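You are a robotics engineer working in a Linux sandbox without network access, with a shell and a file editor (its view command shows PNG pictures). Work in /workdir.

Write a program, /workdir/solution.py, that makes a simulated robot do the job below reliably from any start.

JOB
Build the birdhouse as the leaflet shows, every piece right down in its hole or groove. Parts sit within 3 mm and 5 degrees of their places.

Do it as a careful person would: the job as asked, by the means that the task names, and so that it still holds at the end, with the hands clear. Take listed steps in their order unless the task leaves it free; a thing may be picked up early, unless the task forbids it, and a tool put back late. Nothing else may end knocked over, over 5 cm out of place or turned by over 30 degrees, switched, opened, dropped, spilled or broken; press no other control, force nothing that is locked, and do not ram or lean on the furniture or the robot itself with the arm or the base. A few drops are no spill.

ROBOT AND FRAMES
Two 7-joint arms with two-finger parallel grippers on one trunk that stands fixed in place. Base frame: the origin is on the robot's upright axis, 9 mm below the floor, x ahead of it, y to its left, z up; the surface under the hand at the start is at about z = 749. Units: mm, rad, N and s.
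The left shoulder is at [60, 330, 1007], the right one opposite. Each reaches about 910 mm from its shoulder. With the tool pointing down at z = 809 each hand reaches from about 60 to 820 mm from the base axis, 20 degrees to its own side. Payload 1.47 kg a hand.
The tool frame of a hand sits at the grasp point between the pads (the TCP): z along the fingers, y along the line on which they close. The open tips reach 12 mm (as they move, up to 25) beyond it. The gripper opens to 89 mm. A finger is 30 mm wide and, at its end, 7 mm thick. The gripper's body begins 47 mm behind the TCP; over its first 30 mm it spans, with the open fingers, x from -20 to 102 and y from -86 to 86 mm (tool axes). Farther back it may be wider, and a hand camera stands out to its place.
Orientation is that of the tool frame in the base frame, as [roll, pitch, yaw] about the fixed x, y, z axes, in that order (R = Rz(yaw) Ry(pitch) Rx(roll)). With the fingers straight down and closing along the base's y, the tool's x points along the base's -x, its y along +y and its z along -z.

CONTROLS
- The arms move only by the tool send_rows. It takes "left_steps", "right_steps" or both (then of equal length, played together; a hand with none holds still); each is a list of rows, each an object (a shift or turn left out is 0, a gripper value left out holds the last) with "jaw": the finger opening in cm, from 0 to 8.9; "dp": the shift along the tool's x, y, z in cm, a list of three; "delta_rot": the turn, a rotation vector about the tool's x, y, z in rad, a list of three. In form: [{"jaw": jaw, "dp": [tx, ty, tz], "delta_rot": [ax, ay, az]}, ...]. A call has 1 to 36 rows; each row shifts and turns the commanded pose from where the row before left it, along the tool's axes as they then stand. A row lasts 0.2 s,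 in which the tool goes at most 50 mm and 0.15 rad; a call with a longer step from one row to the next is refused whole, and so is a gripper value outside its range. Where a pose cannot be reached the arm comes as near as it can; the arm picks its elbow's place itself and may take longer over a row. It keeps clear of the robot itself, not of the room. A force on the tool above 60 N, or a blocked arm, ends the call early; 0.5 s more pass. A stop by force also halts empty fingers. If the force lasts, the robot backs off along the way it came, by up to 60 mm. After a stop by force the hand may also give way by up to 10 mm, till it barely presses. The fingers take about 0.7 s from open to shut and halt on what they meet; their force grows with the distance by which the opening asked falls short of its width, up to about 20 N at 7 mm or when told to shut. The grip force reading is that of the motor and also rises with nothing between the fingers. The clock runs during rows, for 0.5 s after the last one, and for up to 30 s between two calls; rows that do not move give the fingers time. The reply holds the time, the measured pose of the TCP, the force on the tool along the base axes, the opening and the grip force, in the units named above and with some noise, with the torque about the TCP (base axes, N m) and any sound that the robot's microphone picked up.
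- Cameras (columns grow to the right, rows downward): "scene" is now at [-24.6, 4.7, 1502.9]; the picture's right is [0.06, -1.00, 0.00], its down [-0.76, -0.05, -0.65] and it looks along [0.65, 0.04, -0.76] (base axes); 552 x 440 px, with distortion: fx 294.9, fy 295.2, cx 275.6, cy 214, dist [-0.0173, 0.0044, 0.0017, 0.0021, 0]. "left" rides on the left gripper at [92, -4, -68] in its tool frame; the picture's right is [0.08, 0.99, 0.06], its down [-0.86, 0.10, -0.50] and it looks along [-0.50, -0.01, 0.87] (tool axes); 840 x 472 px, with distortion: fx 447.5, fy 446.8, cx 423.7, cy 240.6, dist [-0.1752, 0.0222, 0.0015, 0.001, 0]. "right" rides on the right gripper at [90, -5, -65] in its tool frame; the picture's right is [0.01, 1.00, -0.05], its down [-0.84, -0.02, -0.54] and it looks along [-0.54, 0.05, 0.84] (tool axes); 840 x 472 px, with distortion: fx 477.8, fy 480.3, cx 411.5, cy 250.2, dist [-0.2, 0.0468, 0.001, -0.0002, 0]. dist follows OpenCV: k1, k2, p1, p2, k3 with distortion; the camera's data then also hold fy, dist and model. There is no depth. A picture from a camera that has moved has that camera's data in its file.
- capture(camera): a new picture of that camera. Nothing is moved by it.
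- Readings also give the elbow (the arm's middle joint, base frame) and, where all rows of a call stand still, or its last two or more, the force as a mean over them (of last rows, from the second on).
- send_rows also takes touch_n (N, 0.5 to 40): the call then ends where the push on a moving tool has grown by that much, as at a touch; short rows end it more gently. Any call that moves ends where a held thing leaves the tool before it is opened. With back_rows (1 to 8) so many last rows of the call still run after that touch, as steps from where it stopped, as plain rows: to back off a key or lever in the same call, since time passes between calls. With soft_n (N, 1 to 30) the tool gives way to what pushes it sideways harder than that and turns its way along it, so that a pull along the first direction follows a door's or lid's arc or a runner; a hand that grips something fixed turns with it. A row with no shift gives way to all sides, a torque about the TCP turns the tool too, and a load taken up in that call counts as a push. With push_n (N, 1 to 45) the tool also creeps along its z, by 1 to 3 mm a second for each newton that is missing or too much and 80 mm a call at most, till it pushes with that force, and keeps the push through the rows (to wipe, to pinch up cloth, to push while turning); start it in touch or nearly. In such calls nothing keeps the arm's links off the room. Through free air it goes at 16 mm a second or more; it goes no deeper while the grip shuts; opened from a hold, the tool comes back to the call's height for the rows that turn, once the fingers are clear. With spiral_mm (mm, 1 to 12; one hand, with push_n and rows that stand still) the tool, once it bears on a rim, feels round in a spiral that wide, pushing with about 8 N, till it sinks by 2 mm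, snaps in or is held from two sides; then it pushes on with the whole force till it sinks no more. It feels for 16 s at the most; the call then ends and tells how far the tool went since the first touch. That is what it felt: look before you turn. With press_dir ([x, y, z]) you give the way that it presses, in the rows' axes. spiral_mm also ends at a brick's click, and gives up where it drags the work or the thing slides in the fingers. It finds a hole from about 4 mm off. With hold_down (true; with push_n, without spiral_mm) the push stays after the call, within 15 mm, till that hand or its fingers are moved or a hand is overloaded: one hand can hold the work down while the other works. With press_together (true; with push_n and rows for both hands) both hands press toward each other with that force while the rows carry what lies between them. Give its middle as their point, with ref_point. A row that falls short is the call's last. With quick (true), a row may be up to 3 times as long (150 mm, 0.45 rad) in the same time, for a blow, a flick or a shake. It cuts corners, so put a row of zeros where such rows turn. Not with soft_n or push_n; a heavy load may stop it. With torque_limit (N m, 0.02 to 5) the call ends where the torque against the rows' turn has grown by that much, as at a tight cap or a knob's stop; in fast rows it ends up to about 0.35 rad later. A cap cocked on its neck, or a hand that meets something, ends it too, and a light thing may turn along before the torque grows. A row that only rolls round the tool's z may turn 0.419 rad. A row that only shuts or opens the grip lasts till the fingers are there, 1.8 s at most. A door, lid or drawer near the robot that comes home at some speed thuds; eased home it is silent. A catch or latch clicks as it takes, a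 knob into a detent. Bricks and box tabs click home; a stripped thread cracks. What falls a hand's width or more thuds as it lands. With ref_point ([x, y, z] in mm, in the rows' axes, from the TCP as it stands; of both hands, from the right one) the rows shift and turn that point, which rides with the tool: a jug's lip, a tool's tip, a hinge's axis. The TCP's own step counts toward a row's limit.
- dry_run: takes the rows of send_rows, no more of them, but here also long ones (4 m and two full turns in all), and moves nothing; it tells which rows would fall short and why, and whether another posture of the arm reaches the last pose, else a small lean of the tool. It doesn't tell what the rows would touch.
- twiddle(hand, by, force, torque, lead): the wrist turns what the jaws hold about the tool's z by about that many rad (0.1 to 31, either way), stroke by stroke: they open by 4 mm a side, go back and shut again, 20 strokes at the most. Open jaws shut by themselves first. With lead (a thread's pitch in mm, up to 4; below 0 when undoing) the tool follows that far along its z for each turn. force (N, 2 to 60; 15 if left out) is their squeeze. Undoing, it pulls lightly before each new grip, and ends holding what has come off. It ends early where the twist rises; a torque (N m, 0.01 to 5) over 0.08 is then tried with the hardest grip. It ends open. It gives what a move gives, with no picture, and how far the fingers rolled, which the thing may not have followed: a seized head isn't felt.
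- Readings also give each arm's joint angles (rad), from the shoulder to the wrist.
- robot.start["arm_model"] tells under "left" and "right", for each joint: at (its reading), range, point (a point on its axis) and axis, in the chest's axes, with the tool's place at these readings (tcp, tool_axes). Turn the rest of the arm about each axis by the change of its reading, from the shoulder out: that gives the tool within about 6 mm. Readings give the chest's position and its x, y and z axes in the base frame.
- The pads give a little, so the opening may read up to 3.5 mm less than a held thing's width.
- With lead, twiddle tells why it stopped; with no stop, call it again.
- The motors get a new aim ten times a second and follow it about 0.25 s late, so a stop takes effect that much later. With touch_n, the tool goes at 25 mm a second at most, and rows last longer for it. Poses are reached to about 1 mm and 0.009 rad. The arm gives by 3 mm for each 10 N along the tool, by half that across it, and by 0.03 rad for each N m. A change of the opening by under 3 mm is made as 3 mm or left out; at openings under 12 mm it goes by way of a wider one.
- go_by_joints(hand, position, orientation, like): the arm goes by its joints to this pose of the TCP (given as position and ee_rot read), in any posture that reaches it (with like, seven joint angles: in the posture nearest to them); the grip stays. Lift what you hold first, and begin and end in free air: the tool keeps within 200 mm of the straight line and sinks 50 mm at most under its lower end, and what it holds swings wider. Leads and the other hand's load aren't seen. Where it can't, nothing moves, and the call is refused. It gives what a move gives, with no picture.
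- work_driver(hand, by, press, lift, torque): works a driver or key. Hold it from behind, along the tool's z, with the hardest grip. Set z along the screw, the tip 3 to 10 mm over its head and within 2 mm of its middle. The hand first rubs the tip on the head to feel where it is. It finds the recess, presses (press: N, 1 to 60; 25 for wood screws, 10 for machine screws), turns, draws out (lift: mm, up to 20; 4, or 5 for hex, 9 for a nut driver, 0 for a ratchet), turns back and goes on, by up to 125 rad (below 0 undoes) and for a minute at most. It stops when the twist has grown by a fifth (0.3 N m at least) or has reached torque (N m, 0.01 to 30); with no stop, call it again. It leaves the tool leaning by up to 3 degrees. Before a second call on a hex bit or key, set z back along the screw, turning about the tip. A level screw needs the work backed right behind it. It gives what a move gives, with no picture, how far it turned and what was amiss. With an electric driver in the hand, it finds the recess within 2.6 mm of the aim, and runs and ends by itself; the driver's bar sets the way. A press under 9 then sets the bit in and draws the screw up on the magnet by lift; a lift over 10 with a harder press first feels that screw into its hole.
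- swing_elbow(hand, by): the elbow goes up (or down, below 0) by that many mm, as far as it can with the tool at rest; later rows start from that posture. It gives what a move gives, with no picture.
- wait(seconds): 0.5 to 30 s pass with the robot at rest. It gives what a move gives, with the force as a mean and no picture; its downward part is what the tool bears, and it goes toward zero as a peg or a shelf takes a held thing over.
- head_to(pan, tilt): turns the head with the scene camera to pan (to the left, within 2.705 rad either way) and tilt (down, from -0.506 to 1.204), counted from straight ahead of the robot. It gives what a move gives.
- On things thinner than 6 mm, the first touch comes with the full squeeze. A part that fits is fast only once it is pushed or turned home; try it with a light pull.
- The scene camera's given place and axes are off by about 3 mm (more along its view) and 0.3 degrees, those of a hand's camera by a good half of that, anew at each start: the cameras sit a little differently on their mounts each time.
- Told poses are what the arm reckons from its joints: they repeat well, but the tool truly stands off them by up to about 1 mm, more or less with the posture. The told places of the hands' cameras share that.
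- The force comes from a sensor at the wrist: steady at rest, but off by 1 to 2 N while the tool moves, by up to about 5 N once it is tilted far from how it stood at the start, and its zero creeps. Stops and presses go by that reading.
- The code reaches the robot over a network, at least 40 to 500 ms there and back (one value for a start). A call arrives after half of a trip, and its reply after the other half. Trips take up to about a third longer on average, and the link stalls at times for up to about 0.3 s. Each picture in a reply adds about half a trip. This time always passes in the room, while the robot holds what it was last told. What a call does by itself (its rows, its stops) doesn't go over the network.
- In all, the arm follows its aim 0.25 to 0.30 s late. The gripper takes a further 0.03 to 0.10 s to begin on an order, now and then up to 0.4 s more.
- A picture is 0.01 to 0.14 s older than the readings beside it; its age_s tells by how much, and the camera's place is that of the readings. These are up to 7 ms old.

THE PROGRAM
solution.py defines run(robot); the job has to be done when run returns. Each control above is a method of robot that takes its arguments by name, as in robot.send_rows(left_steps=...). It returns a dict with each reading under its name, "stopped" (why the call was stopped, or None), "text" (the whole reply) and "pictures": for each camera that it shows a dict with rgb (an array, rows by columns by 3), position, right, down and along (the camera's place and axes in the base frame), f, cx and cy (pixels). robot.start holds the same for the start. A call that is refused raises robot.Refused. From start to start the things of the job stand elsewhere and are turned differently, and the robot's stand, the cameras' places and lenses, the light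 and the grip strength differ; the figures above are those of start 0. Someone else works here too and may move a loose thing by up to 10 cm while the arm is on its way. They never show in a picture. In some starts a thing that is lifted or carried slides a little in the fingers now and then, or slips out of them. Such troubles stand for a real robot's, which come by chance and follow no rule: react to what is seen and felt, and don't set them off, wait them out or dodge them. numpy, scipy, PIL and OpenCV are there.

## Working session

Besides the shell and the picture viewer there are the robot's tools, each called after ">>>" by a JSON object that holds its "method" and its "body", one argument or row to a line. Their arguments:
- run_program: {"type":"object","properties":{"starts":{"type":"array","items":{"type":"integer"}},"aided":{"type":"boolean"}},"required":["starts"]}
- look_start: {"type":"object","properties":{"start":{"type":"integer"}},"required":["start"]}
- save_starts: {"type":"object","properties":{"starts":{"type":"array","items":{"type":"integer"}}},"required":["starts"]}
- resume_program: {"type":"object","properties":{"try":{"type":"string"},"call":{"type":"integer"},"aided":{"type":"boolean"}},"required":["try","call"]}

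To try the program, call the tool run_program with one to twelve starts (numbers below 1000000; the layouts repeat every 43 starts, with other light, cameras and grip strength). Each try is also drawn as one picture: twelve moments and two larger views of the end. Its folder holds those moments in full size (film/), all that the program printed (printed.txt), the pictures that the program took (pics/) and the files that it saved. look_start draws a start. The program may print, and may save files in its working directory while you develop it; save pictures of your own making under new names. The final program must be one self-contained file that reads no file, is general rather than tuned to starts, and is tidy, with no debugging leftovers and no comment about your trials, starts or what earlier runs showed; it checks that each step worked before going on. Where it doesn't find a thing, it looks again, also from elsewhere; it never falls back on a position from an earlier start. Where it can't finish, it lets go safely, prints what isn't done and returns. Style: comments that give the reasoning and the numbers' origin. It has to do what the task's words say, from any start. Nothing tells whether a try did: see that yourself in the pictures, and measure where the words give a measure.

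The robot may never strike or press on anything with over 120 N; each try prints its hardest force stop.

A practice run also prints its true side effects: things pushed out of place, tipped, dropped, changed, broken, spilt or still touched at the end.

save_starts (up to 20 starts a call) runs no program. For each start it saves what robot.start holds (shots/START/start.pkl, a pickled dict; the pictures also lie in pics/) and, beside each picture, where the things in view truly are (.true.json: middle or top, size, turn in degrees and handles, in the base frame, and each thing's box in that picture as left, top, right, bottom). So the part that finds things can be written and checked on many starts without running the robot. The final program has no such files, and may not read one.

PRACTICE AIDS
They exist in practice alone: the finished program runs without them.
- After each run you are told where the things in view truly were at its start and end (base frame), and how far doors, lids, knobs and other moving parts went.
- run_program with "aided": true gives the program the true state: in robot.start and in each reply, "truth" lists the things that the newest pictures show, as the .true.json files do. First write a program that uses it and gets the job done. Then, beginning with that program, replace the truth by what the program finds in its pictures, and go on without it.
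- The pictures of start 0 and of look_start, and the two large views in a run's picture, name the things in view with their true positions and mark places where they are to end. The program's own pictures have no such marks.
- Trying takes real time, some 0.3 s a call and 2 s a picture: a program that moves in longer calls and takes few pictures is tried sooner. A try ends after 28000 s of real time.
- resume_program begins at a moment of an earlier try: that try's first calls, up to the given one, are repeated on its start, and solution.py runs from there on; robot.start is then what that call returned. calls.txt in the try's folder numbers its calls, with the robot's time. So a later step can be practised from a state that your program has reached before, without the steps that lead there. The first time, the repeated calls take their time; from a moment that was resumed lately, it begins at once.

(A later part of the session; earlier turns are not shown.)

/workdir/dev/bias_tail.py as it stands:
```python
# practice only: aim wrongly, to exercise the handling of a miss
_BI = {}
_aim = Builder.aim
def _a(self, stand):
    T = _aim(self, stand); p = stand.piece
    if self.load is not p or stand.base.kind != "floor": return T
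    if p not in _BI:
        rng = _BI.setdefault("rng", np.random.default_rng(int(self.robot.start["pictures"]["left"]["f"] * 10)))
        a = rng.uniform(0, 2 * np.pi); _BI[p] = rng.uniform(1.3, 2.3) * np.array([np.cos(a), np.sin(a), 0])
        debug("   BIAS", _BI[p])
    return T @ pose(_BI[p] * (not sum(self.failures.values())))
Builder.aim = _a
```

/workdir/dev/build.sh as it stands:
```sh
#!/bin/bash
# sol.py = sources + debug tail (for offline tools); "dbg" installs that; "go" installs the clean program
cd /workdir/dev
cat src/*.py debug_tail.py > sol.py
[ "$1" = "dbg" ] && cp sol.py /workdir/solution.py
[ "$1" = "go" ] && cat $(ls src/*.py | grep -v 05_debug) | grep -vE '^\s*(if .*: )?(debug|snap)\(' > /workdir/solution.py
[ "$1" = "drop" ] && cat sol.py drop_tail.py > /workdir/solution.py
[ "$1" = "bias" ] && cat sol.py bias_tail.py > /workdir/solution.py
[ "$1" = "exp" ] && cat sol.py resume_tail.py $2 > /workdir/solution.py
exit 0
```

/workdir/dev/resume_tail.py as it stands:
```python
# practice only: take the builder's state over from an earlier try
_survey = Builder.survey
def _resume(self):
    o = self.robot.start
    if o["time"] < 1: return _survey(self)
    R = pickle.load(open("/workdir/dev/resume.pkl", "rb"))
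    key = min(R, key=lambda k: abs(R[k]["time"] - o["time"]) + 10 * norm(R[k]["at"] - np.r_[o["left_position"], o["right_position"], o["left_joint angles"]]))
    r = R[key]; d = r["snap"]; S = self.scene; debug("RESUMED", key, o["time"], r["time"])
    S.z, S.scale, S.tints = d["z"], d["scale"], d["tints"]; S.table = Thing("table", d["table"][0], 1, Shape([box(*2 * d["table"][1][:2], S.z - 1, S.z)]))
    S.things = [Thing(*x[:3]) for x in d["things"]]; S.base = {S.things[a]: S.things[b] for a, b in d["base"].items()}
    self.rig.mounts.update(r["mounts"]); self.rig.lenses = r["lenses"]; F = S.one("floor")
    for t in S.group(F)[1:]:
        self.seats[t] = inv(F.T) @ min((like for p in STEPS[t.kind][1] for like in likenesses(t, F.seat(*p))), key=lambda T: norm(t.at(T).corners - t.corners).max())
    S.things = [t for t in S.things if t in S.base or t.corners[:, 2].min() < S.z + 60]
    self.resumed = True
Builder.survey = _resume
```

```bash
cd /workdir/dev; cat src/80_job.py
```

```text
# ----------------------------------------------------------------------------------------------
# The job
# ----------------------------------------------------------------------------------------------

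POST_TOP = FLOOR_TOP + 100
# The leaflet's steps 2 to 9 (step 1 is the floor itself). For each piece: how far it goes down
# from where it first meets the house, and each place of its foot on the floor (x, y, z, turn).
STEPS = {
    "post": (13, [(*at, FLOOR_TOP - 13, 0) for at in POST_HOLES]),
    "plain wall": (100, [(0, HOUSE_Y + POST_AT, FLOOR_TOP, 0)]),
    "window wall": (100, [(x, HOUSE_Y, FLOOR_TOP, np.pi / 2) for x in (POST_AT, -POST_AT)]),
    "door wall": (100, [(0, HOUSE_Y - POST_AT, FLOOR_TOP, 0)]),
    "perch": (HOLE_DEPTH, [(*PERCH_HOLE, FLOOR_TOP - HOLE_DEPTH, 0)]),
    "fence": (HOLE_DEPTH, [(*at, FLOOR_TOP - HOLE_DEPTH, 0) for at in FENCE_SLOTS]),
    "ceiling": (8, [(0, HOUSE_Y, POST_TOP, 0)]),
    "roof": (24, [(0, HOUSE_Y, POST_TOP + 9, 0)]),
    "chimney": (12, [(0, HOUSE_Y, POST_TOP + 9 + 88 - 12, 0)]),
}

# Places of the TCP (x, y to its own side, z, lean forward) whose views cover what the arms reach.
SURVEYS = [[(360, 330, 1150, 0.52), (630, 330, 1130, 0.6), (590, 100, 1130, 0.6),
            (390, 100, 1150, 0.55)],
           [(300, 200, 1080, 0.3), (450, 400, 1060, 0.45), (720, 280, 1080, 0.5),
            (520, 60, 1050, 0.4)]]
TOUCH = 6  # N: well above the 2 N that the sensor is off while the tool moves
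LIGHT = 3  # N: the least touch that is felt surely, in slow rows
RUB = 4  # N: the least pressure on a fallen piece that the arm's 1 mm steps never undo
CORNER = 4.5  # N: a wall swings in the pads from about 7 N on one corner
PUSH = 12  # N: enough for a chamfer to bend the arm by half a millimetre, and half the pads' hold
DOWN = 3.5  # mm: a piece measured lower than this is in; on a rim it is at least 7 mm too high
ASTRAY = 1.7  # mm: more than a post's play in its hole, with what a right fit may add
AWKWARD = 7  # from this cost on, two easy moves may be better than the direct one
ROUNDS = 20  # so many moves and tries for each piece


def borne_out(piece, views, others, expected):
    """The support of a piece's edges. Where little of it is in sight, this tends to that of a right
    pose if the piece is expected there, else to that of a wrong one."""
    share, amount = edge_support([piece], views, others)
    return np.average([share, PLAIN if expected else 0.25], weights=[amount, 20])


def likeliest(piece, poses, views, others, freedom, expected):
    """Fit the piece from each pose: (support, pose) of the best."""
    results = [(0.0, piece.T)]
    for T in poses:
        copy = piece.at(T)
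        fit([copy], views, others, [freedom(copy)] + [Rounding(copy, v) for v in views], 10, 6)
        results.append((borne_out(copy, views, others, expected), copy.T))
    return max(results, key=lambda result: result[0])


class Builder:
    def __init__(self, robot):
        self.robot, self.rig, self.scene = robot, Rig(robot), Scene()
        self.load = None  # the piece that is in a hand
        self.taken = self.grip = None  # the grip on it, as it was taken and as last seen
        self.seats = {}  # for each piece that is built in, its place in the floor's frame
        self.failures = Counter()  # in this step, for each style of grip and each slid piece

    # Moving

    def loaded(self, hand):
        return self.load is not None and self.grip.hand == hand

    def mind_load(self):
        if self.load:
            piece, hand = self.load, self.grip.hand
            piece.T = self.rig.tool(hand) @ inv(self.grip.T)
            if self.rig.opening(hand) < 2:
                self.load = None
                raise Lost(piece, "slipped out of the fingers")

    def move(self, hand, poses, step=45, **options):
        stopped = self.rig.move(hand, poses, step, **options)
        if stopped and "as was asked" not in stopped: debug("   stopped", stopped)
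        self.mind_load()
        return stopped

    def obstacles(self, hand):
        return self.scene.besides([self.load] * self.loaded(hand)) + self.rig.bodies(OTHER[hand])

    def route(self, hand, end):
        def bodies_at(T):
            load = [self.load.at(T @ inv(self.grip.T))] if self.loaded(hand) else []
            return arm_bodies(hand, T, self.rig.opening(hand)) + load

        return route(self.scene, hand, self.rig.tool(hand), end, bodies_at, self.obstacles(hand))

    def cross(self, hand, poses):
        """Go through poses in free air."""
        stopped = self.move(hand, poses)
        off = inv(poses[-1]) @ self.rig.tool(hand)
        if norm(off[:3, 3]) > 4 or norm(rotvec(off)) > 0.04: debug("   travel off", hand, off[:3, 3], rotvec(off), poses[-1][:3, 3], self.rig.reading[hand + "_joint angles"])
        self.rig.unwind(hand)
        self.mind_load()
        if stopped or norm(off[:3, 3]) > 15 or norm(rotvec(off)) > 0.15:
            raise Trouble(f"the {hand} arm didn't get where it was sent")

    def descend(self, hand, poses):
        """Go down through the poses by feel; back up and False if something is in the way."""
        start = self.rig.tool(hand)
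        if not self.rig.reaches(hand, poses):
            raise Trouble(f"the {hand} arm doesn't reach so far")
        if not self.move(hand, poses, 10, touch_n=TOUCH):
            return True
        debug("   TOUCHED at", self.rig.tool(hand)[:3, 3], "for", poses[-1][:3, 3])
        passed = [T for T in poses if T[2, 3] > self.rig.tool(hand)[2, 3]]
        self.move(hand, passed[::-1] + [start], 15)
        return False

    def travel(self, hand, end):
        """Go up, across and down to a pose; False if something was felt on the way down."""
        lack, across, down = self.route(hand, end)
        if lack > 0.5: debug("   route lacks", lack)
        if lack > 15 and not self.loaded(OTHER[hand]):
            _, aside, rest = self.route(OTHER[hand], home(OTHER[hand]))
            self.cross(OTHER[hand], aside + rest)
            _, across, down = self.route(hand, end)
        self.cross(hand, across)
        return not down or self.descend(hand, down)

    def right_wrists(self):
        for hand in filter(self.rig.turned_over, SIDE):
            tool = self.rig.tool(hand)
            self.move(hand, [within_reach(hand, shifted(tool, (home(hand) - tool)[2, 3] * Z))])
            with contextlib.suppress(self.robot.Refused):
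                self.rig.reset_posture(hand)
            debug("   righted", hand, self.rig.reading[hand + "_joint angles"])
            self.mind_load()

    # Looking

    def sweep(self, places):
        views = []
        for hand in SIDE:
            if not self.loaded(hand):
                for x, y, z, lean in places:
                    self.cross(hand, [pose((x, y * SIDE[hand], z), attitude(-lean * Y, 0))])
                    views.append(self.rig.look(hand))
                self.cross(hand, [home(hand)])
        return views + [self.rig.look("scene")]

    def watch_from(self, hand, point, liking, keep_free=()):
        """Bring the hand to a good vantage on the point; tells whether there was one."""
        now, things = self.rig.tool(hand), self.obstacles(hand) + list(keep_free)
        found = vantages(self.scene, hand, now, self.rig.lenses[hand], point, things, liking)
        for _, T in itertools.islice(found, 10):
            if T is not now:
                lack, across, down = self.route(hand, T)
                if lack > 10 or not self.rig.reaches(hand, across + down):
                    debug("   vantage refused", lack)
                    continue
                self.cross(hand, across)
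                self.move(hand, down)
            self.rig.jaws(hand, 89)
            return True
        return False

    def views_round(self, hand, point, count, earlier=()):
        """Views of a point, each turned as far as may be from the others; the hand ends at home."""
        views = []

        def alike(camera):
            turns = [norm(rotvec(inv(v.T) @ camera)) + norm(v.T[:3, 2] - camera[:3, 2])
                     for v in (*earlier, *views)]
            return 1.5 * (np.pi + 2 - min(turns, default=0))

        while len(views) < count and self.watch_from(hand, point, alike):
            views.append(self.rig.look(hand))
        self.travel(hand, home(hand))
        return views

    def survey(self):
        rig, scene = self.rig, self.scene
        for hand in SIDE:
            rig.reset_posture(hand)
        rig.reading = self.robot.head_to(pan=0, tilt=0.9)
        views = self.sweep(SURVEYS[0])
        scene.find_table(views)
        if scene.find_missing(views, (PLAIN + SURE) / 2):
            rig.mounts = settle_mounts(views)
            views += self.sweep(SURVEYS[1])
            for kind in scene.find_missing(views, SURE):
                raise Stuck(f"the {kind} isn't to be seen")
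        rig.mounts = settle_mounts(views)
        # Views with the cameras turned other ways tell their errors from the things' places.
        for hand in SIDE:
            views += self.views_round(hand, scene.one("floor").middle + 80 * SIDE[hand] * Y, 3,
                                      [v for v in views if v.camera == hand])
        for _ in range(3):
            scene.calibrate(views)
            rig.mounts = settle_mounts(views)
        for kind in ("perch", "chimney"):  # these may be in their rack, or anywhere else
            goal = scene.one("floor").seat(*STEPS[kind][1][0])
            piece = Thing(kind, goal, scene.scale)
            self.find(piece, goal, views)
            scene.things.append(piece)
        snap("survey", scene, views)

    def post_observer(self, grip, target, source=None):
        """The working hand's camera can't tell well how the piece sits between the pads, so the
        other hand watches from the side, along the line on which the fingers close."""
        piece, goal, hand = target.piece, target.T, OTHER[grip.hand]
        heights = (0, target.sink + HOVER, target.sink + HOVER + 60)
        needed = [body for T in (shifted(goal, up * Z) for up in heights)
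                  for body in grip.bodies(T, OPEN_TO_TAKE) + [piece.at(T)]]
        if source:
            needed += grip.bodies(source.T, 0) + grip.bodies(shifted(source.T, 120 * Z), 0)
        screens = self.scene.besides([piece])
        marks = piece.at(shifted(goal, target.sink * Z)).world(piece.shape.surface_samples(60)[0])
        marks = marks[marks[:, 2] <= np.median(marks[:, 2])]

        def liking(camera):
            sideways = abs(camera[:3, 2] @ (goal @ grip.T)[:3, 1])
            return 2.5 * (1 - sideways) ** 2 + 4 * hidden(camera[:3, 3], marks, screens).mean()

        if not self.watch_from(hand, piece.at(goal).middle + 0.4 * target.sink * Z, liking, needed):
            debug("   no vantage")
            self.travel(hand, home(hand))

    def find(self, thing, goal, views=None):
        """Look for a thing in the views, or round where it was last; then on all the table; and
        each time more closely where it seems to be."""
        debug("   FIND", thing.kind, thing.middle)
        spot = thing.middle
        for closely, enough in zip((views is None, True, False, True), (0.5, 0.46, 0.46, SURE)):
            spot = np.r_[spot[:2], self.scene.z + 40]
            if views is None:
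                views = []
                for hand in SIDE:  # a load is kept well over the table
                    self.travel(hand, shifted(home(hand), 120 * self.loaded(hand) * X))
                for hand in SIDE:
                    if closely and not self.loaded(hand):
                        views += self.views_round(hand, spot, 3 if self.load else 2, views)
                views += [self.rig.look("scene")] if closely else self.sweep(sum(SURVEYS, []))
            near = (spot, 220) if closely else None
            found, spot = self.scene.locate(thing, views, near, goal, enough)
            if found:
                return
            views = None
        raise Stuck(f"the {thing.kind} isn't to be seen")

    def carriers(self, stand):
        """The built-in pieces that a piece touches at the stand, and where in the floor's frame."""
        rim = stand.piece.at(stand.seat).world(stand.piece.shape.edge_samples()[0])
        near = {t: rim[t.at(seat).distance(rim) < 2] for t, seat in self.seats.items()
                if self.scene.base[t] is stand.base}
        return {t: points for t, points in near.items() if len(points)}

    def reseat(self, beyond):
        """Reckon pieces that seem so far off their holes to be in them, lest wrong fits add up."""
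        for piece, seat in self.seats.items():
            T = self.scene.base[piece].T @ seat
            if piece.kind in RACKS and apart(piece, T) > beyond:
                piece.T = T

    def aim(self, stand):
        """The stand's pose, as the pieces that carry it have shifted in their 0.5 mm of play."""
        carriers = self.carriers(stand)
        if not carriers:
            return stand.T
        drawn = apply(stand.base.T, np.vstack(list(carriers.values())))
        seen = np.vstack([apply(t.T @ inv(self.seats[t]), p) for t, p in carriers.items()])
        return level_move(drawn, seen) @ stand.T

    def seen_in_fingers(self, views, lowest):
        """The load's pose: as it was taken, unless the views clearly show that it has slid."""
        piece, tool, others = self.load, views[0].tool, self.scene.besides([self.load])

        def best(poses, expected):
            # Flat pads leave it free only to shift in their plane and to swing about their normal.
            shift, swing = (0.8, 0.02) if expected else (2, 0.05)
            spread = (shift, 0.5, shift, 0.008, swing, 0.01)
            poses = [T for T in poses if piece.at(T).corners[:, 2].min() > lowest - 7]
            return likeliest(piece, poses, views, others, lambda t: Freedom([t], tool, spread),
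                             expected)

        def slid(downs, swings):
            return [shifted(tool @ pose(R=rot(swing * Y)) @ inv(self.taken.T), -down * Z)
                    for down in downs for swing in swings]

        as_taken = tool @ inv(self.taken.T)
        kept = best([as_taken] + [piece.T] * int(apart(piece, as_taken) > 4), True)
        moved = best(slid(range(-14, 48, 4), [0]), False)
        if max(kept[0], moved[0]) < 0.5:
            swings = (0.12, -0.12, 0.25, -0.25, 0.4, -0.4)
            moved = best(slid(range(0, 32, 6), swings) + [moved[1]], False)
        debug("   in fingers", kept[0], moved[0], "SLID" * int(moved[0] > kept[0] + CLEARLY))
        return moved[1] if moved[0] > kept[0] + CLEARLY else kept[1]

    def measure(self, stand):
        """See how the load sits in the fingers, and where the things are that it goes on."""
        scene, piece, hand = self.scene, self.load, self.grip.hand
        views = [self.rig.look(hand), self.rig.look(OTHER[hand])]
        if stand.base is not scene.table:
            group = scene.group(stand.base)
            before = carried(group, group[0].T)
< truncated lines 299-352 >
...T, 0)[0].corners[:, 2].min()
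        # Onto a piece that lies askew, the pads come the last stretch along its faces.
        across = (stand.T @ grip.T)[:3, 1] * (not stand.sink)
        entry = np.round((stand.top + 2 - tips) * Z - 25 * across[2] * across)

        def above(z):
            return within_reach(hand, shifted(stand.T @ grip.T, (*entry[:2], z - tips)))

        def look():
            if not scene.track(piece, [rig.look(hand)]) or apart(piece, planned) > 6:
                raise Lost(piece, "isn't where it was")

        def go_down(poses):
            if not self.descend(hand, poses):
                self.failures[grip.style] += 1
                raise Lost(piece, "or something near it was in the fingers' way")

        planned = piece.T
        self.travel(hand, above(max(scene.z + CRUISE, stand.top + 30)))
        rig.jaws(hand, grip.width + stand.play)
        look()
        go_down([above(stand.top + 15)])
        look()
        tool = in_steps(rig.tool(hand), rig.tool(hand), stand.T @ grip.T)
        go_down([shifted(tool, entry), shifted(tool, (*entry[:2], min(entry[2], 25))), tool])
        rig.jaws(hand, 0)
        debug("   grip", rig.opening(hand), grip.width, rig.reading[hand + "_contact_force"], "off", rig.tool(hand)[:3, 3] - (stand.T @ grip.T)[:3, 3])
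        if not -3.6 < rig.opening(hand) - grip.width < 2.5:  # the pads give by up to 3.5 mm
            self.failures[grip.style] += 1
            self.leave(hand, grip.width + stand.play)
            raise Lost(piece, "wasn't gripped well")
        piece.T = stand.T
        self.load, self.taken = piece, grip.at(inv(piece.T) @ rig.tool(hand))
        self.grip = self.taken
        scene.base.pop(piece, None)
        self.move(hand, [shifted(rig.tool(hand), (stand.sink + 8) * Z)], 5)

    def insert(self, stand):
        """Put the load right down at the stand.

        A piece that lands on the rim is felt in. A wall would swing in the pads meanwhile and lever
        the posts out, so it is lifted and tried again, a little to each side."""
        rig, piece, hand, sink = self.rig, self.load, self.grip.hand, stand.sink
        grooved = sink > 50
        # Slowly where it may meet something. The arm gives, so the aim lies under the seat.
        strokes = [(-2.5, 1.5, PUSH), (-6, 1, PUSH)]
        tries = [(0 * X, force) for force in (10, 16, 22)]
        if grooved:
            strokes = [(sink - 5, 0.8, CORNER), (5, 4, PUSH)] + strokes
            tries = [(aside, 0) for aside in (0 * X, 0 * X, Y, -Y, X, -X)]

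        def error():
            return piece.T[:3, 3] - self.aim(stand)[:3, 3]

        def line_up(height):
            for _ in range(3):
                tool = rig.tool(hand)
                better = in_steps(tool, piece.T, shifted(self.aim(stand) @ pose(aside), height * Z))
                if np.allclose(better[:2], tool[:2], atol=1e-3) and abs(error()[2] - height) < 2:
                    break
                self.move(hand, [better], 4, touch_n=PUSH)

        def lower(height, step, **options):
            return self.move(hand, [shifted(rig.tool(hand), (height - error()[2]) * Z)], step,
                             **options)

        def push_down():
            for height, step, touch in strokes:
                at_an_end = error()[2] < DOWN or grooved and error()[2] > sink - 10
                if at_an_end and rig.force(hand)[2] > free + 2:
                    break
                if error()[2] > height and lower(height, step, touch_n=touch):
                    break
            debug("   down", error(), rig.reading[hand + "_contact_force"], bool(rig.reading["stopped"]))
            self.measure(stand)

        for _ in range(2):  # a load that has slid hangs lower, and may touch on the first way down
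            arrived = self.travel(hand, shifted(self.aim(stand) @ self.grip.T, (sink + HOVER) * Z))
            self.measure(stand)
            if arrived:
                break
        else:
            raise Lost(stand.base, "or something on it was in the way")
        for aside, force in tries:
            if (norm(rotvec(inv(self.taken.T) @ self.grip.T)) > 0.1
                    and not Station(self.scene, [stand]).best(self.grip)[1]):
                break
            if error()[2] < sink + 2:
                lower(sink + 4, 6)
            if norm(error()[:2]) > 3:
                line_up(max(error()[2], sink + 10))
            line_up(sink + 4)
            self.measure(stand)
            if error()[2] > sink + 1:
                line_up(sink + 4)
            debug("   error", error(), np.degrees(rotvec(piece.T @ inv(self.aim(stand)))))
            free = rig.force(hand)[2]
            push_down()
            if error()[2] > DOWN and sink and force:
                rig.press(hand, [{}, {}], force, spiral_mm=6)
                self.mind_load()
                debug("   FELT", error(), rig.reading["stopped"])
                push_down()
            if error()[2] < DOWN:
                return
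            debug("   MISSED")
        lower(sink + 10, 6)
        raise Trouble(f"the {piece.kind} doesn't go in")

    def leave(self, hand, opening):
        """Let go, and draw the fingers straight up."""
        self.load = None
        self.rig.jaws(hand, max(13, opening))  # under 12 mm, the jaws would go by way of more
        self.move(hand, [within_reach(hand, shifted(self.rig.tool(hand), up * Z))
                         for up in (20, 40, 60, 90)], 20)

    def tip_up(self, hand, tools, wall):
        """Make a tipping stroke, and shift the wall's top till it is seen to stand plumb."""
        rig = self.rig
        ahead = 2 * unit(tools[1][:3, 3] - tools[0][:3, 3])  # the finger springs back so far
        rig.send(hand, rows_through(tools[0], [shifted(tools[1], -0.4 * Z)], 4))
        debug("   flush", rig.force(hand), rig.tool(hand)[:3, 3] - tools[1][:3, 3])
        rig.send(hand, rows_through(tools[1], tools[2:], 5))  # only once the pad has its hold
        debug("   end", rig.force(hand), rig.tool(hand)[:3, 3] - tools[-1][:3, 3])
        for _ in range(2):
            poses = [shifted(wall.T, off * wall.T[:3, 1]) for off in (0, 3, -3, 6, -6)]
            share, T = likeliest(wall, poses, [rig.look(hand)], [],
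                                 lambda t: on_table([t], 4, 0.03, 0.3, 0.06), False)
            debug("   plumb", share, 2 * (wall.middle[2] - self.scene.z) * T[2, 1] * T[:3, 1], wall.at(T).middle - wall.middle)
            if share > LIKELY:
                by = 2 * (wall.middle[2] - self.scene.z) * T[2, 1] * T[:3, 1]
                self.move(hand, [shifted(rig.tool(hand), by + ahead)], 2)

    def touch_down(self, stroke):
        """Set the fingertips where a stroke begins; tells whether they met something there."""
        hand, start = stroke.hand, stroke.tools[0]
        self.rig.jaws(hand, stroke.opening)
        return (self.travel(hand, shifted(start, 7 * Z))
                and self.move(hand, [shifted(start, -8 * Z)], 0.7, touch_n=LIGHT))

    def rearrange(self, piece):
        """Slide a fallen piece clear, or tip it up if it is a wall; False if there is no way."""
        rig, slides = self.rig, Slides(self.scene, piece)
        stroke = piece.kind in WALLS and raising(slides)
        if not stroke and self.failures[piece] < 4:  # by then it is as far in the open as it gets
            self.failures[piece] += 1
            stroke = slides.into_the_open()
        if not stroke:
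            return False
        hand, tools, _, outcome, tips = stroke
        steady = steadying(self.scene, piece, stroke)
        debug(" STROKE", hand, len(tools), stroke.opening, "tip" if tips else "slide", piece.middle, piece.at(outcome).middle, "held" * bool(steady))
        if steady and self.touch_down(steady):
            rig.press(steady.hand, [{}, {}], RUB, hold_down=True)
        if self.touch_down(stroke):
            debug("   touched", rig.tool(hand)[:3, 3] - tools[0][:3, 3])
            piece.T = outcome
            if tips:
                self.tip_up(hand, tools, piece)
            else:
                rig.press(hand, rows_through(tools[0], tools, 3), RUB)
            self.move(hand, [shifted(rig.tool(hand), 8 * Z)], 1)
            if piece.kind == "perch" and tilt_of(piece.T) > 2.5:  # no grip gets it off its head
                ahead = unit(tools[-1][:3, 3] - tools[0][:3, 3])
                way = [-30 * ahead, -30 * ahead - 18 * Z, 20 * ahead - 18 * Z]
                self.move(hand, [shifted(rig.tool(hand), by) for by in way], 4, touch_n=TOUCH)
        self.travel(hand, home(hand))
        return True

    # Building

    def destination(self, scene, piece, place):
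        floor = scene.one("floor")
        return leaving(scene, piece, floor, floor.seat(*place), STEPS[piece.kind][0] * scene.scale)

    def choose(self, pieces, target):
        """The next move. A piece that is still held goes to the target, or else is set aside."""
        if self.load:
            aside = sorted((station.best(self.grip) for station in parkings(self.scene, self.load)),
                           key=lambda option: option[0])
            options = [option for option in [target.best(self.grip)] + aside if option[1]]
            if not options:
                return NO_PLAN
            cost, stand = options[self.failures[self.grip.style] % len(options)]
            return Plan(cost, self.grip, None, stand)
        source = taking(self.scene, pieces)
        plan = direct(source, target, self.failures)
        if plan.cost > AWKWARD:
            other = detour(source, target, self.failures)
            return other if other.cost < plan.cost else plan
        return plan

    def carry_out(self, plan):
        _, grip, source, target = plan
        debug(" plan", plan.cost, grip.style, "to", target.base.kind, target.T[:3, 3], "play", source and source.play, "t", self.rig.reading["time"])
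        try:
            self.post_observer(grip, target, source)
            if source:
                self.take(grip, source)
            self.insert(target)
        except Trouble as trouble:
            self.failures[grip.style] += not isinstance(trouble, Lost)
            raise
        if target.base.kind.endswith("rack"):
            self.scene.base[self.load] = target.base
        self.leave(grip.hand, self.rig.opening(grip.hand) + target.play)

    def clear_ahead(self, kind):
        """Move a loose piece now if, when its turn comes, the house would bar the way to it."""
        scene, piece = self.scene, self.scene.one(kind)
        before = list(STEPS)[:list(STEPS).index(kind)]
        house = [Thing(name, scene.one("floor").seat(*place), scene.scale)
                 for name in before for place in STEPS[name][1]]
        later = scene.with_things([t for t in scene.things if t.kind not in before] + house)
        source = taking(later, [piece])
        cost = next(cheapest(grips(kind, piece.scale), lambda g: source.best(g)[0]), NO_PLAN)[0]
        if cost > 3.5:
            target = self.destination(later, piece, STEPS[kind][1][0])
            plan = detour(taking(scene, [piece]), target, self.failures)
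            debug("clear ahead", kind, cost, plan.cost)
            if plan.cost < direct(source, target, self.failures).cost + 1:
                self.carry_out(plan)

    def put_in(self, kind, place):
        """One round at building a piece in: a move, or the sight of it in its place (True)."""
        scene, goal = self.scene, self.scene.one("floor").seat(*place)
        loose = sorted((t for t in scene.all(kind) if t not in self.seats),
                       key=lambda t: (t in scene.base, apart(t, goal)))
        piece = loose[0]
        target = self.destination(scene, piece, place)
        if not self.load and apart(piece, goal) < 10:
            stand = min(target.stands, key=lambda stand: norm(rotvec(inv(stand.T) @ piece.T)))
            if self.sits(stand):
                self.seats[piece], scene.base[piece] = stand.seat, stand.base
                return True
            self.find(piece, goal)
        plan = self.choose(loose if piece in scene.base else [piece], target)
        if not plan.target and not self.load and piece not in scene.base and self.rearrange(piece):
            self.find(piece, goal)
            return False
        if not plan.target:
            plan = self.choose(loose, target)
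        if not plan.target:
            raise Stuck(f"no hand can bring the {kind} to its place")
        self.carry_out(plan)
        return False

    def persist(self, action, goal):
        """Repeat the action till it tells that it is done, and look for what gets lost."""
        lost = None
        self.failures.clear()
        for _ in range(ROUNDS):
            try:
                self.right_wrists()
                if lost:
                    self.find(lost, self.scene.one("floor").seat(*goal))
                    lost = None
                if action():
                    return
            except Trouble as trouble:
                debug("   TROUBLE", trouble)
                print(f"{trouble}; trying again")
                lost = trouble.thing if isinstance(trouble, Lost) else lost
        raise Stuck("too many tries have failed")

    def build(self):
        self.survey()
        for kind in ("perch", "chimney"):
            self.persist(lambda: self.clear_ahead(kind) or True, STEPS[kind][1][0])
        for _ in range(2 * len(self.undone())):
            kind, place = self.undone()[0]
            debug(kind, place[:2])
            self.persist(lambda: self.put_in(kind, place), place)
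            if not self.undone():
                debug("DONE")
                return
        raise Stuck("pieces keep coming out")

    def withdraw(self):
        """Put down what is held, and take the hands clear."""
        if self.load:
            hand = self.grip.hand
            tool = self.rig.tool(hand)
            self.rig.move(hand, [shifted(tool, (self.scene.z - tool[2, 3]) * Z)], 5, touch_n=TOUCH)
            self.leave(hand, self.rig.opening(hand) + OPEN_TO_LEAVE)
        for hand in SIDE:
            self.travel(hand, home(hand))

    def undone(self):
        """The leaflet's places that are empty, in its order: (kind, place)."""
        def filled(kind, place):
            return any(t.kind == kind and norm(seat[:3, 3] / t.scale - place[:3]) < 10
                       for t, seat in self.seats.items())

        return [(kind, place) for kind, (_, places) in STEPS.items() for place in places
                if not filled(kind, place)]


def run(robot):
    builder = Builder(robot)
    try:
        builder.build()
        print("The birdhouse is built.")
    except (Stuck, Trouble, robot.Refused) as reason:
        debug("GAVE UP", reason)
        missing = ", ".join(kind for kind, _ in builder.undone())
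        print(f"Stopped, as {reason}. Not built in: {missing}.")
    with contextlib.suppress(Trouble, robot.Refused):
        builder.withdraw()
```

```bash
cd /workdir/dev; ./build.sh go; cd ..; wc -l solution.py; awk 'length>100{print FILENAME": "FNR": "length}' solution.py; grep -nE 'debug|snap\(|open\(|pickle|imwrite' solution.py; python -m pyflakes solution.py 2>&1 | head; sed -n 1,380p solution.py
```

```text
2458 solution.py
solution.py: 1119: 103
solution.py: 2149: 101
1625:    def into_the_open(self):
2304:            stroke = slides.into_the_open()
python3.13: No module named pyflakes
import contextlib
import heapq
import itertools
from collections import Counter, namedtuple
from functools import lru_cache

import cv2
import numpy as np
from numpy.linalg import inv
from scipy import ndimage
from scipy.spatial import ConvexHull
from scipy.spatial.transform import Rotation

cv2.setNumThreads(1)

# ----------------------------------------------------------------------------------------------
# Poses: 4 x 4 matrices in the base frame, mm and rad
# ----------------------------------------------------------------------------------------------

X, Y, Z = np.eye(3)


def rot(vector):
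    return cv2.Rodrigues(np.asarray(vector, float))[0]


def turn_between(a, b):
    """The shortest turn from one unit vector to another, as a rotation vector."""
    axis = np.cross(a, b)
    return np.arctan2(norm(axis), a @ b) * (unit(axis) if norm(axis) > 1e-8 else X)


def rotvec(R):
    return Rotation.from_matrix(R[:3, :3]).as_rotvec()


def pose(p=(0, 0, 0), R=None):
    T = np.eye(4)
    T[:3, 3] = p
    if R is not None:
        T[:3, :3] = R
    return T


def level(x, y, z, yaw=0.0):
    return pose((x, y, z), rot(yaw * Z))


def apply(T, points):
    return np.asarray(points, float) @ T[:3, :3].T + T[:3, 3]


def shifted(T, by):
    return pose(T[:3, 3] + by, T[:3, :3])


def norm(v):
    return np.linalg.norm(v, axis=-1)


def unit(v):
    return v / np.maximum(norm(v), 1e-9)[..., None]


def wrap(angle):
    return (angle + np.pi) % (2 * np.pi) - np.pi


def azimuth(v):
    return np.arctan2(v[1], v[0])


def corner_angle(a, b, opposite):
    return np.arccos(np.clip((a * a + b * b - opposite ** 2) / (2 * a * b), -1, 1))


def level_move(a, b):
    """The shift and the turn about z that best take the points a to the points b."""
    u, v = a - a.mean(0), b - b.mean(0)
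    R = rot(np.arctan2(np.cross(u, v)[:, 2].sum(), (u * v)[:, :2].sum()) * Z)
    return pose((b.mean(0) - R @ a.mean(0)) * (1, 1, 0), R)


def tilt_of(T):
    return np.arccos(np.clip(T[2, 2], -1, 1))


# ----------------------------------------------------------------------------------------------
# Shapes: unions of convex prisms, with flat marks for holes and windows
# ----------------------------------------------------------------------------------------------

TABLE, WOOD, PINE, WHITE, CREAM, PINK, MINT, BLUE, YELLOW, RED, DARK = range(11)


def rectangle(width, depth, x=0.0, y=0.0):
    return np.array([(-1, -1), (1, -1), (1, 1), (-1, 1)]) * (width / 2, depth / 2) + (x, y)


def circle(diameter, x=0.0, y=0.0):
    """A 20-gon whose sides are on average as far out as the circle."""
    a = np.arange(20) * np.pi / 10
    return 0.504 * diameter * np.stack([np.cos(a), np.sin(a)], 1) + (x, y)


def in_plane(outline, at, axis=2):
    return np.insert(np.asarray(outline, float), axis, at, axis=1)


class Prism:
    """A convex outline drawn out along one axis; a round one may have its rims bevelled."""

    def __init__(self, outline, low, high, colour=DARK, axis=2, bevel=0.0):
        rings = [in_plane(outline, at, axis) for at in (low + bevel, high - bevel)]
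        if bevel:
            inner = outline - bevel * unit(outline)
            rings = [in_plane(inner, low, axis), *rings, in_plane(inner, high, axis)]
        n = len(outline)
        self.colour = colour
        self.corners = np.vstack(rings)
        self.faces = [np.array([a[i - 1], a[i], b[i], b[i - 1]])
                      for a, b in zip(rings, rings[1:]) for i in range(n)] + [rings[0], rings[-1]]
        first = np.array([f[:3] for f in self.faces])
        normals = unit(np.cross(first[:, 1] - first[:, 0], first[:, 2] - first[:, 1]))
        outward = ((first[:, 0] - self.corners.mean(0)) * normals).sum(1)
        self.normals = m = normals * np.sign(outward)[:, None]
        self.offsets = (m * first[:, 0]).sum(1)
        bands = [[m[-2]] * n, *m[:-2].reshape(-1, n, 3), [m[-1]] * n]
        self.edges = [(a[i - 1], a[i], below[i], above[i])
                      for a, below, above in zip(rings, bands, bands[1:]) for i in range(n)]
        self.edges += [(a[i - 1], b[i - 1], band[i - 1], band[i])
                       for a, b, band in zip(rings, rings[1:], bands[1:]) for i in range(n)]


def box(width, depth, low, high, colour=DARK, x=0.0, y=0.0):
    return Prism(rectangle(width, depth, x, y), low, high, colour)


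class Mark:
    """A hole's mouth or a painted patch on a face that looks along +-axis."""

    def __init__(self, outline, at, colour=DARK, axis=2, side=1):
        self.corners = in_plane(outline, at, axis)
        self.normal = side * np.eye(3)[axis]
        self.colour = colour
        self.slab = Prism(outline, at - 0.1, at + 0.1, colour, axis)


class Shape:
    EDGE_STEP = 1.0  # mm between the samples along an edge

    def __init__(self, prisms, marks=(), turns=1):
        self.prisms, self.marks = prisms, marks
        self.paint = prisms[0].colour
        self.turns = turns  # so many turns about z look alike
        self.normals = np.vstack([p.normals for p in prisms])
        self.offsets = np.concatenate([p.offsets for p in prisms])
        self.starts = np.cumsum([0] + [len(p.offsets) for p in prisms[:-1]])
        self.corners = np.vstack([p.corners for p in prisms])
        self.low, self.high = self.corners.min(0), self.corners.max(0)
        self.middle = (self.low + self.high) / 2
        self.radius = norm(self.corners - self.middle).max()

    def distance(self, points):
        """A lower bound of the distance to the surface; below 0 inside."""
        beyond = points @ self.normals.T - self.offsets
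        return np.maximum.reduceat(beyond, self.starts, axis=1).min(1)

    def entries(self, eye, points, grow=0.0):
        """How far along each line from eye (0) to a point (1) it enters each prism, if at all."""
        if len(points) > 2000:  # in parts, to spare the memory
            return np.vstack([self.entries(eye, part, grow) for part in np.array_split(points, 2)])
        along = (points - eye) @ self.normals.T
        along[np.abs(along) < 1e-9] = 1e-9
        t = (self.offsets + grow - self.normals @ eye) / along
        enter = np.maximum.reduceat(np.where(along < 0, t, 0), self.starts, axis=1)
        leave = np.minimum.reduceat(np.where(along > 0, t, 1), self.starts, axis=1)
        return np.where(enter < leave, enter, np.inf)

    @lru_cache(None)
    def edge_samples(self):
        """Points on the outer edges: place, direction and the normals of the two faces."""
        lines = [e for p in self.prisms for e in p.edges]
        lines += [(m.corners[i - 1], m.corners[i], m.normal, m.normal)
                  for m in self.marks for i in range(len(m.corners))]
        rows = []
        for a, b, n1, n2 in lines:
            count = max(1, round(norm(b - a) / self.EDGE_STEP))
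            points = a + np.outer((np.arange(count) + 0.5) / count, b - a)
            rows.append(np.hstack([points, np.tile(np.r_[unit(b - a), n1, n2], (count, 1))]))
        p, d, n1, n2 = np.split(np.vstack(rows), 4, axis=1)
        # Where another prism adjoins either face, this is a seam and not an edge.
        keep = norm(n1 - n2) < 1e-6
        keep |= ((self.distance(p + 0.3 * n1 - 0.1 * n2) > 0)
                 & (self.distance(p + 0.3 * n2 - 0.1 * n1) > 0))
        return p[keep], d[keep], n1[keep], n2[keep]

    @lru_cache(None)
    def surface_samples(self, count):
        """About count points spread over the outside: place, normal, colour, area of each."""
        fans = [(f[0], f[i - 1], f[i], n, p.colour) for p in self.prisms
                for f, n in zip(p.faces, p.normals) for i in range(2, len(f))]
        a, b, c, normals, colours = (np.array(column) for column in zip(*fans))
        areas = np.cumsum(norm(np.cross(b - a, c - a)) / 2)
        k = np.arange(count) + 0.5
        i = np.searchsorted(areas, k / count * areas[-1])
        uv = np.outer(k, (0.754878, 0.569840)) % 1  # the evenly spread R2 sequence
        uv = np.where(uv.sum(1, keepdims=True) > 1, 1 - uv, uv)
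        points = a[i] + uv[:, :1] * (b - a)[i] + uv[:, 1:] * (c - a)[i]
        normals, colours = normals[i], colours[i]
        for m in self.marks:
            colours[(points @ m.slab.normals.T < m.slab.offsets).all(1)] = m.colour
        keep = self.distance(points + 0.2 * normals) > 0
        return points[keep], normals[keep], colours[keep], areas[-1] / count

    @lru_cache(None)
    def rests(self):
        """The poses in which it can rest on the plane z = 0, the upright one first."""
        centre = self.surface_samples(400)[0].mean(0)
        planes = ConvexHull(self.corners).equations
        found = {}
        for plane in sorted(planes, key=lambda plane: plane[2]):
            foot = centre - (plane[:3] @ centre + plane[3]) * plane[:3]
            if (planes[:, :3] @ foot + planes[:, 3]).max() < 0.01:
                found.setdefault((round(plane[2], 1), round(plane[3])),
                                 pose(-plane[3] * Z, rot(turn_between(plane[:3], -Z))))
        return list(found.values())


# The kit at scale 1, as measured in rectified close-ups; all pieces share one scale, which is
# measured at each start. Each piece's origin is the middle of its foot. The floor's y axis
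# points to the back of the house.
FLOOR_TOP, RACK_TOP, HOLE_DEPTH = 22, 24, 14
HOUSE_Y, POST_AT = 26, 55
POST_HOLES = [(i * POST_AT, HOUSE_Y + j * POST_AT) for j in (1, -1) for i in (1, -1)]
PERCH_HOLE, DOOR_HOLE = (0, -62), 62
FENCE_SLOTS = [(50, -87), (-50, -87)]
RACK_PERCH, RACK_CHIMNEY = (-24, -40), (26, -40)
WALLS = ["plain wall", "window wall", "window wall", "door wall"]
# For each piece that has one: its rack, how deep it stands in it, and where.
RACKS = {"post": ("post rack", 13, [(x, 45) for x in (-99, -33, 33, 99)]),
         "fence": ("post rack", HOLE_DEPTH, [(-90, -40), (90, -40)]),
         "perch": ("post rack", HOLE_DEPTH, [RACK_PERCH]),
         "chimney": ("post rack", 12, [RACK_CHIMNEY]),
         **{kind: ("wall rack", HOLE_DEPTH, [(x, y) for x in (-64, 64) for y in (-45, 45)])
            for kind in WALLS}}
QUARTERS = list(itertools.product((1, -1), repeat=2))


def wall_shape(colour, patches):
    marks = [Mark(outline, 3 * side, paint, 1, side) for outline, paint in patches
             for side in (1, -1)]
    return Shape([box(95, 6, 0, 98.6, colour)], marks, 2)


def fence_shape():
    picket = np.array([(-6, 18), (6, 18), (6, 47), (0, 53), (-6, 47)])
    pickets = [Prism(picket + (x, 0), -4, 4, WHITE, 1) for x in (-24, -8, 8, 24)]
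    return Shape([box(60, 8, 0, 18, WHITE), box(56, 4, 33, 39, WHITE)] + pickets, turns=2)


def roof_shape():
    slope = np.array([(80, 0), (80, 9), (10.5, 65), (5, 60)])
    gable = [(-70, 0), (70, 0), (70, 8), (5, 59), (-5, 59), (-70, 8)]
    return Shape([box(22, 166, 61, 88, BLUE), Prism(slope, -83, 83, BLUE, 1),
                  Prism(slope * (-1, 1), -83, 83, BLUE, 1), Prism(gable, -72, 72, CREAM, 1)],
                 [Mark(rectangle(11, 11), 88)], 2)


SHAPES = {
    "floor": Shape(
        [box(190, 208, 0, FLOOR_TOP, WOOD)],
        [Mark(rectangle(15, 15, *at), FLOOR_TOP) for at in POST_HOLES]
        + [Mark(rectangle(61, 9, *at), FLOOR_TOP) for at in FENCE_SLOTS]
        + [Mark(circle(10.7, *PERCH_HOLE), FLOOR_TOP)]),
    "post rack": Shape(
        [box(260, 136, 0, RACK_TOP, WOOD)],
        [Mark(circle(10, *RACK_PERCH), RACK_TOP),
         Mark(rectangle(10, 10, *RACK_CHIMNEY), RACK_TOP)]),
    "wall rack": Shape([box(250, 120, 0, RACK_TOP, WOOD)], turns=2),
    "post": Shape(
        [box(14, 14, 0, 113, WHITE), Prism(circle(8), 113, 120.4, PINE)]
        + [box(8.4, 8.4, 13, 113, WHITE, 7.8 * i, 7.8 * j) for i, j in QUARTERS], turns=4),
    "plain wall": wall_shape(MINT, []),
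    "window wall": wall_shape(CREAM, [(rectangle(57, 39, 0, 57), BLUE)]),
    "door wall": wall_shape(PINK, [(circle(32, 0, DOOR_HOLE), DARK)]),
    "perch": Shape([Prism(circle(28), 44, 56, YELLOW, bevel=1.2),
                    Prism(circle(10), 0, 46, PINE, bevel=0.8)], turns=20),
    "fence": fence_shape(),
    "ceiling": Shape(
        [box(140, 140, 0, 9, PINE), box(29.5, 29.5, 9, 33, PINE)],
        [Mark(circle(9, i * POST_AT, j * POST_AT), 9) for i, j in QUARTERS], 4),
    "roof": roof_shape(),
    "chimney": Shape(
        [box(22, 22, 12, 41, RED), box(25.7, 25.7, 41, 45, RED), box(10, 10, 0, 12, PINE)],
        [Mark(circle(12), 45)], 4),
    "leaflet": Shape([Prism([(-95, 0), (95, 0), (42, 265)], -210, 210, WHITE, 0)]),
}


class Thing:
    """A shape at a pose and a scale."""

    def __init__(self, kind, T, scale=1.0, shape=None):
        self.kind, self.T, self.scale = kind, T, scale
        self.shape = shape or SHAPES[kind]

    def at(self, T):
        return Thing(self.kind, T, self.scale, self.shape)

    def world(self, points):
        return apply(self.T, self.scale * np.asarray(points))

    def local(self, points):
        return (points - self.T[:3, 3]) @ self.T[:3, :3] / self.scale

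    def seat(self, x, y, z, yaw=0.0):
        return self.T @ level(*self.scale * np.array([x, y, z]), yaw)

    def distance(self, points):
        return self.scale * self.shape.distance(self.local(points))

    @property
    def middle(self):
        return self.world(self.shape.middle)

    @property
    def radius(self):
        return self.scale * self.shape.radius

    @property
    def corners(self):
        return self.world(self.shape.corners)

    def gap(self, other, enough):
        """The distance to another thing, up to enough. The nearest points lie on an edge."""
        least = enough
        if (other.distance(self.middle[None])[0] < self.radius + enough
                and self.distance(other.middle[None])[0] < other.radius + enough):
            for a, b in ((self, other), (other, self)):
                points = b.local(a.world(a.shape.edge_samples()[0][::3]))
                outside = np.maximum(b.shape.low - points, points - b.shape.high).max(1)
                near = points[b.scale * outside < least]
                least = b.scale * b.shape.distance(near).min(initial=least / b.scale)
        return least


def finger_reach(opening):
    """How far the tips stand beyond the TCP: they swing on 55 mm links (12 open, 25 at most)."""
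    return np.sqrt(55 ** 2 - (opening / 2 - 9) ** 2) - 30


@lru_cache(None)
def hand_shape(opening):
    """The gripper in its tool frame, as outlined in the other hand's pictures."""
    g, tip = opening / 2, finger_reach(opening)
    prisms = [Prism([(-21, -47), (21, -47), (38, -150), (-38, -150)], -52, 52, axis=1)]
    knuckle = np.array([(g + 3, tip - 38), (g + 18, tip - 38), (min(g + 50, 86), tip - 66),
                        (min(g + 50, 86), tip - 85), (40, -95), (5, -47)])
    for side in (1, -1):
        prisms += [box(31, 6.5, tip - 42, tip, y=side * (g + 3.25)),
                   box(17, 13, tip - 42, tip - 5, y=side * (g + 6.5)),
                   Prism(knuckle * (side, 1), -15, 15, axis=0)]
    return Shape(prisms)


@lru_cache(None)
def bulk_shape(opening):
    """The gripper with its camera, the plug on its back and the wrist, for keeping clear."""
    return Shape(hand_shape(opening).prisms + [
        box(100, 60, -150, -52, x=70), box(30, 50, -150, -80, x=-43), box(90, 90, -300, -150)])


FOREARM = Shape([box(100, 120, -50, 390)])  # from the wrist's centre along z to the elbow


# ----------------------------------------------------------------------------------------------
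# Pictures, and the fit of shapes to their edges
# ----------------------------------------------------------------------------------------------

FINEST = 0.4  # mm: the edges are rounded by about this, so finer pixels are taken together
```

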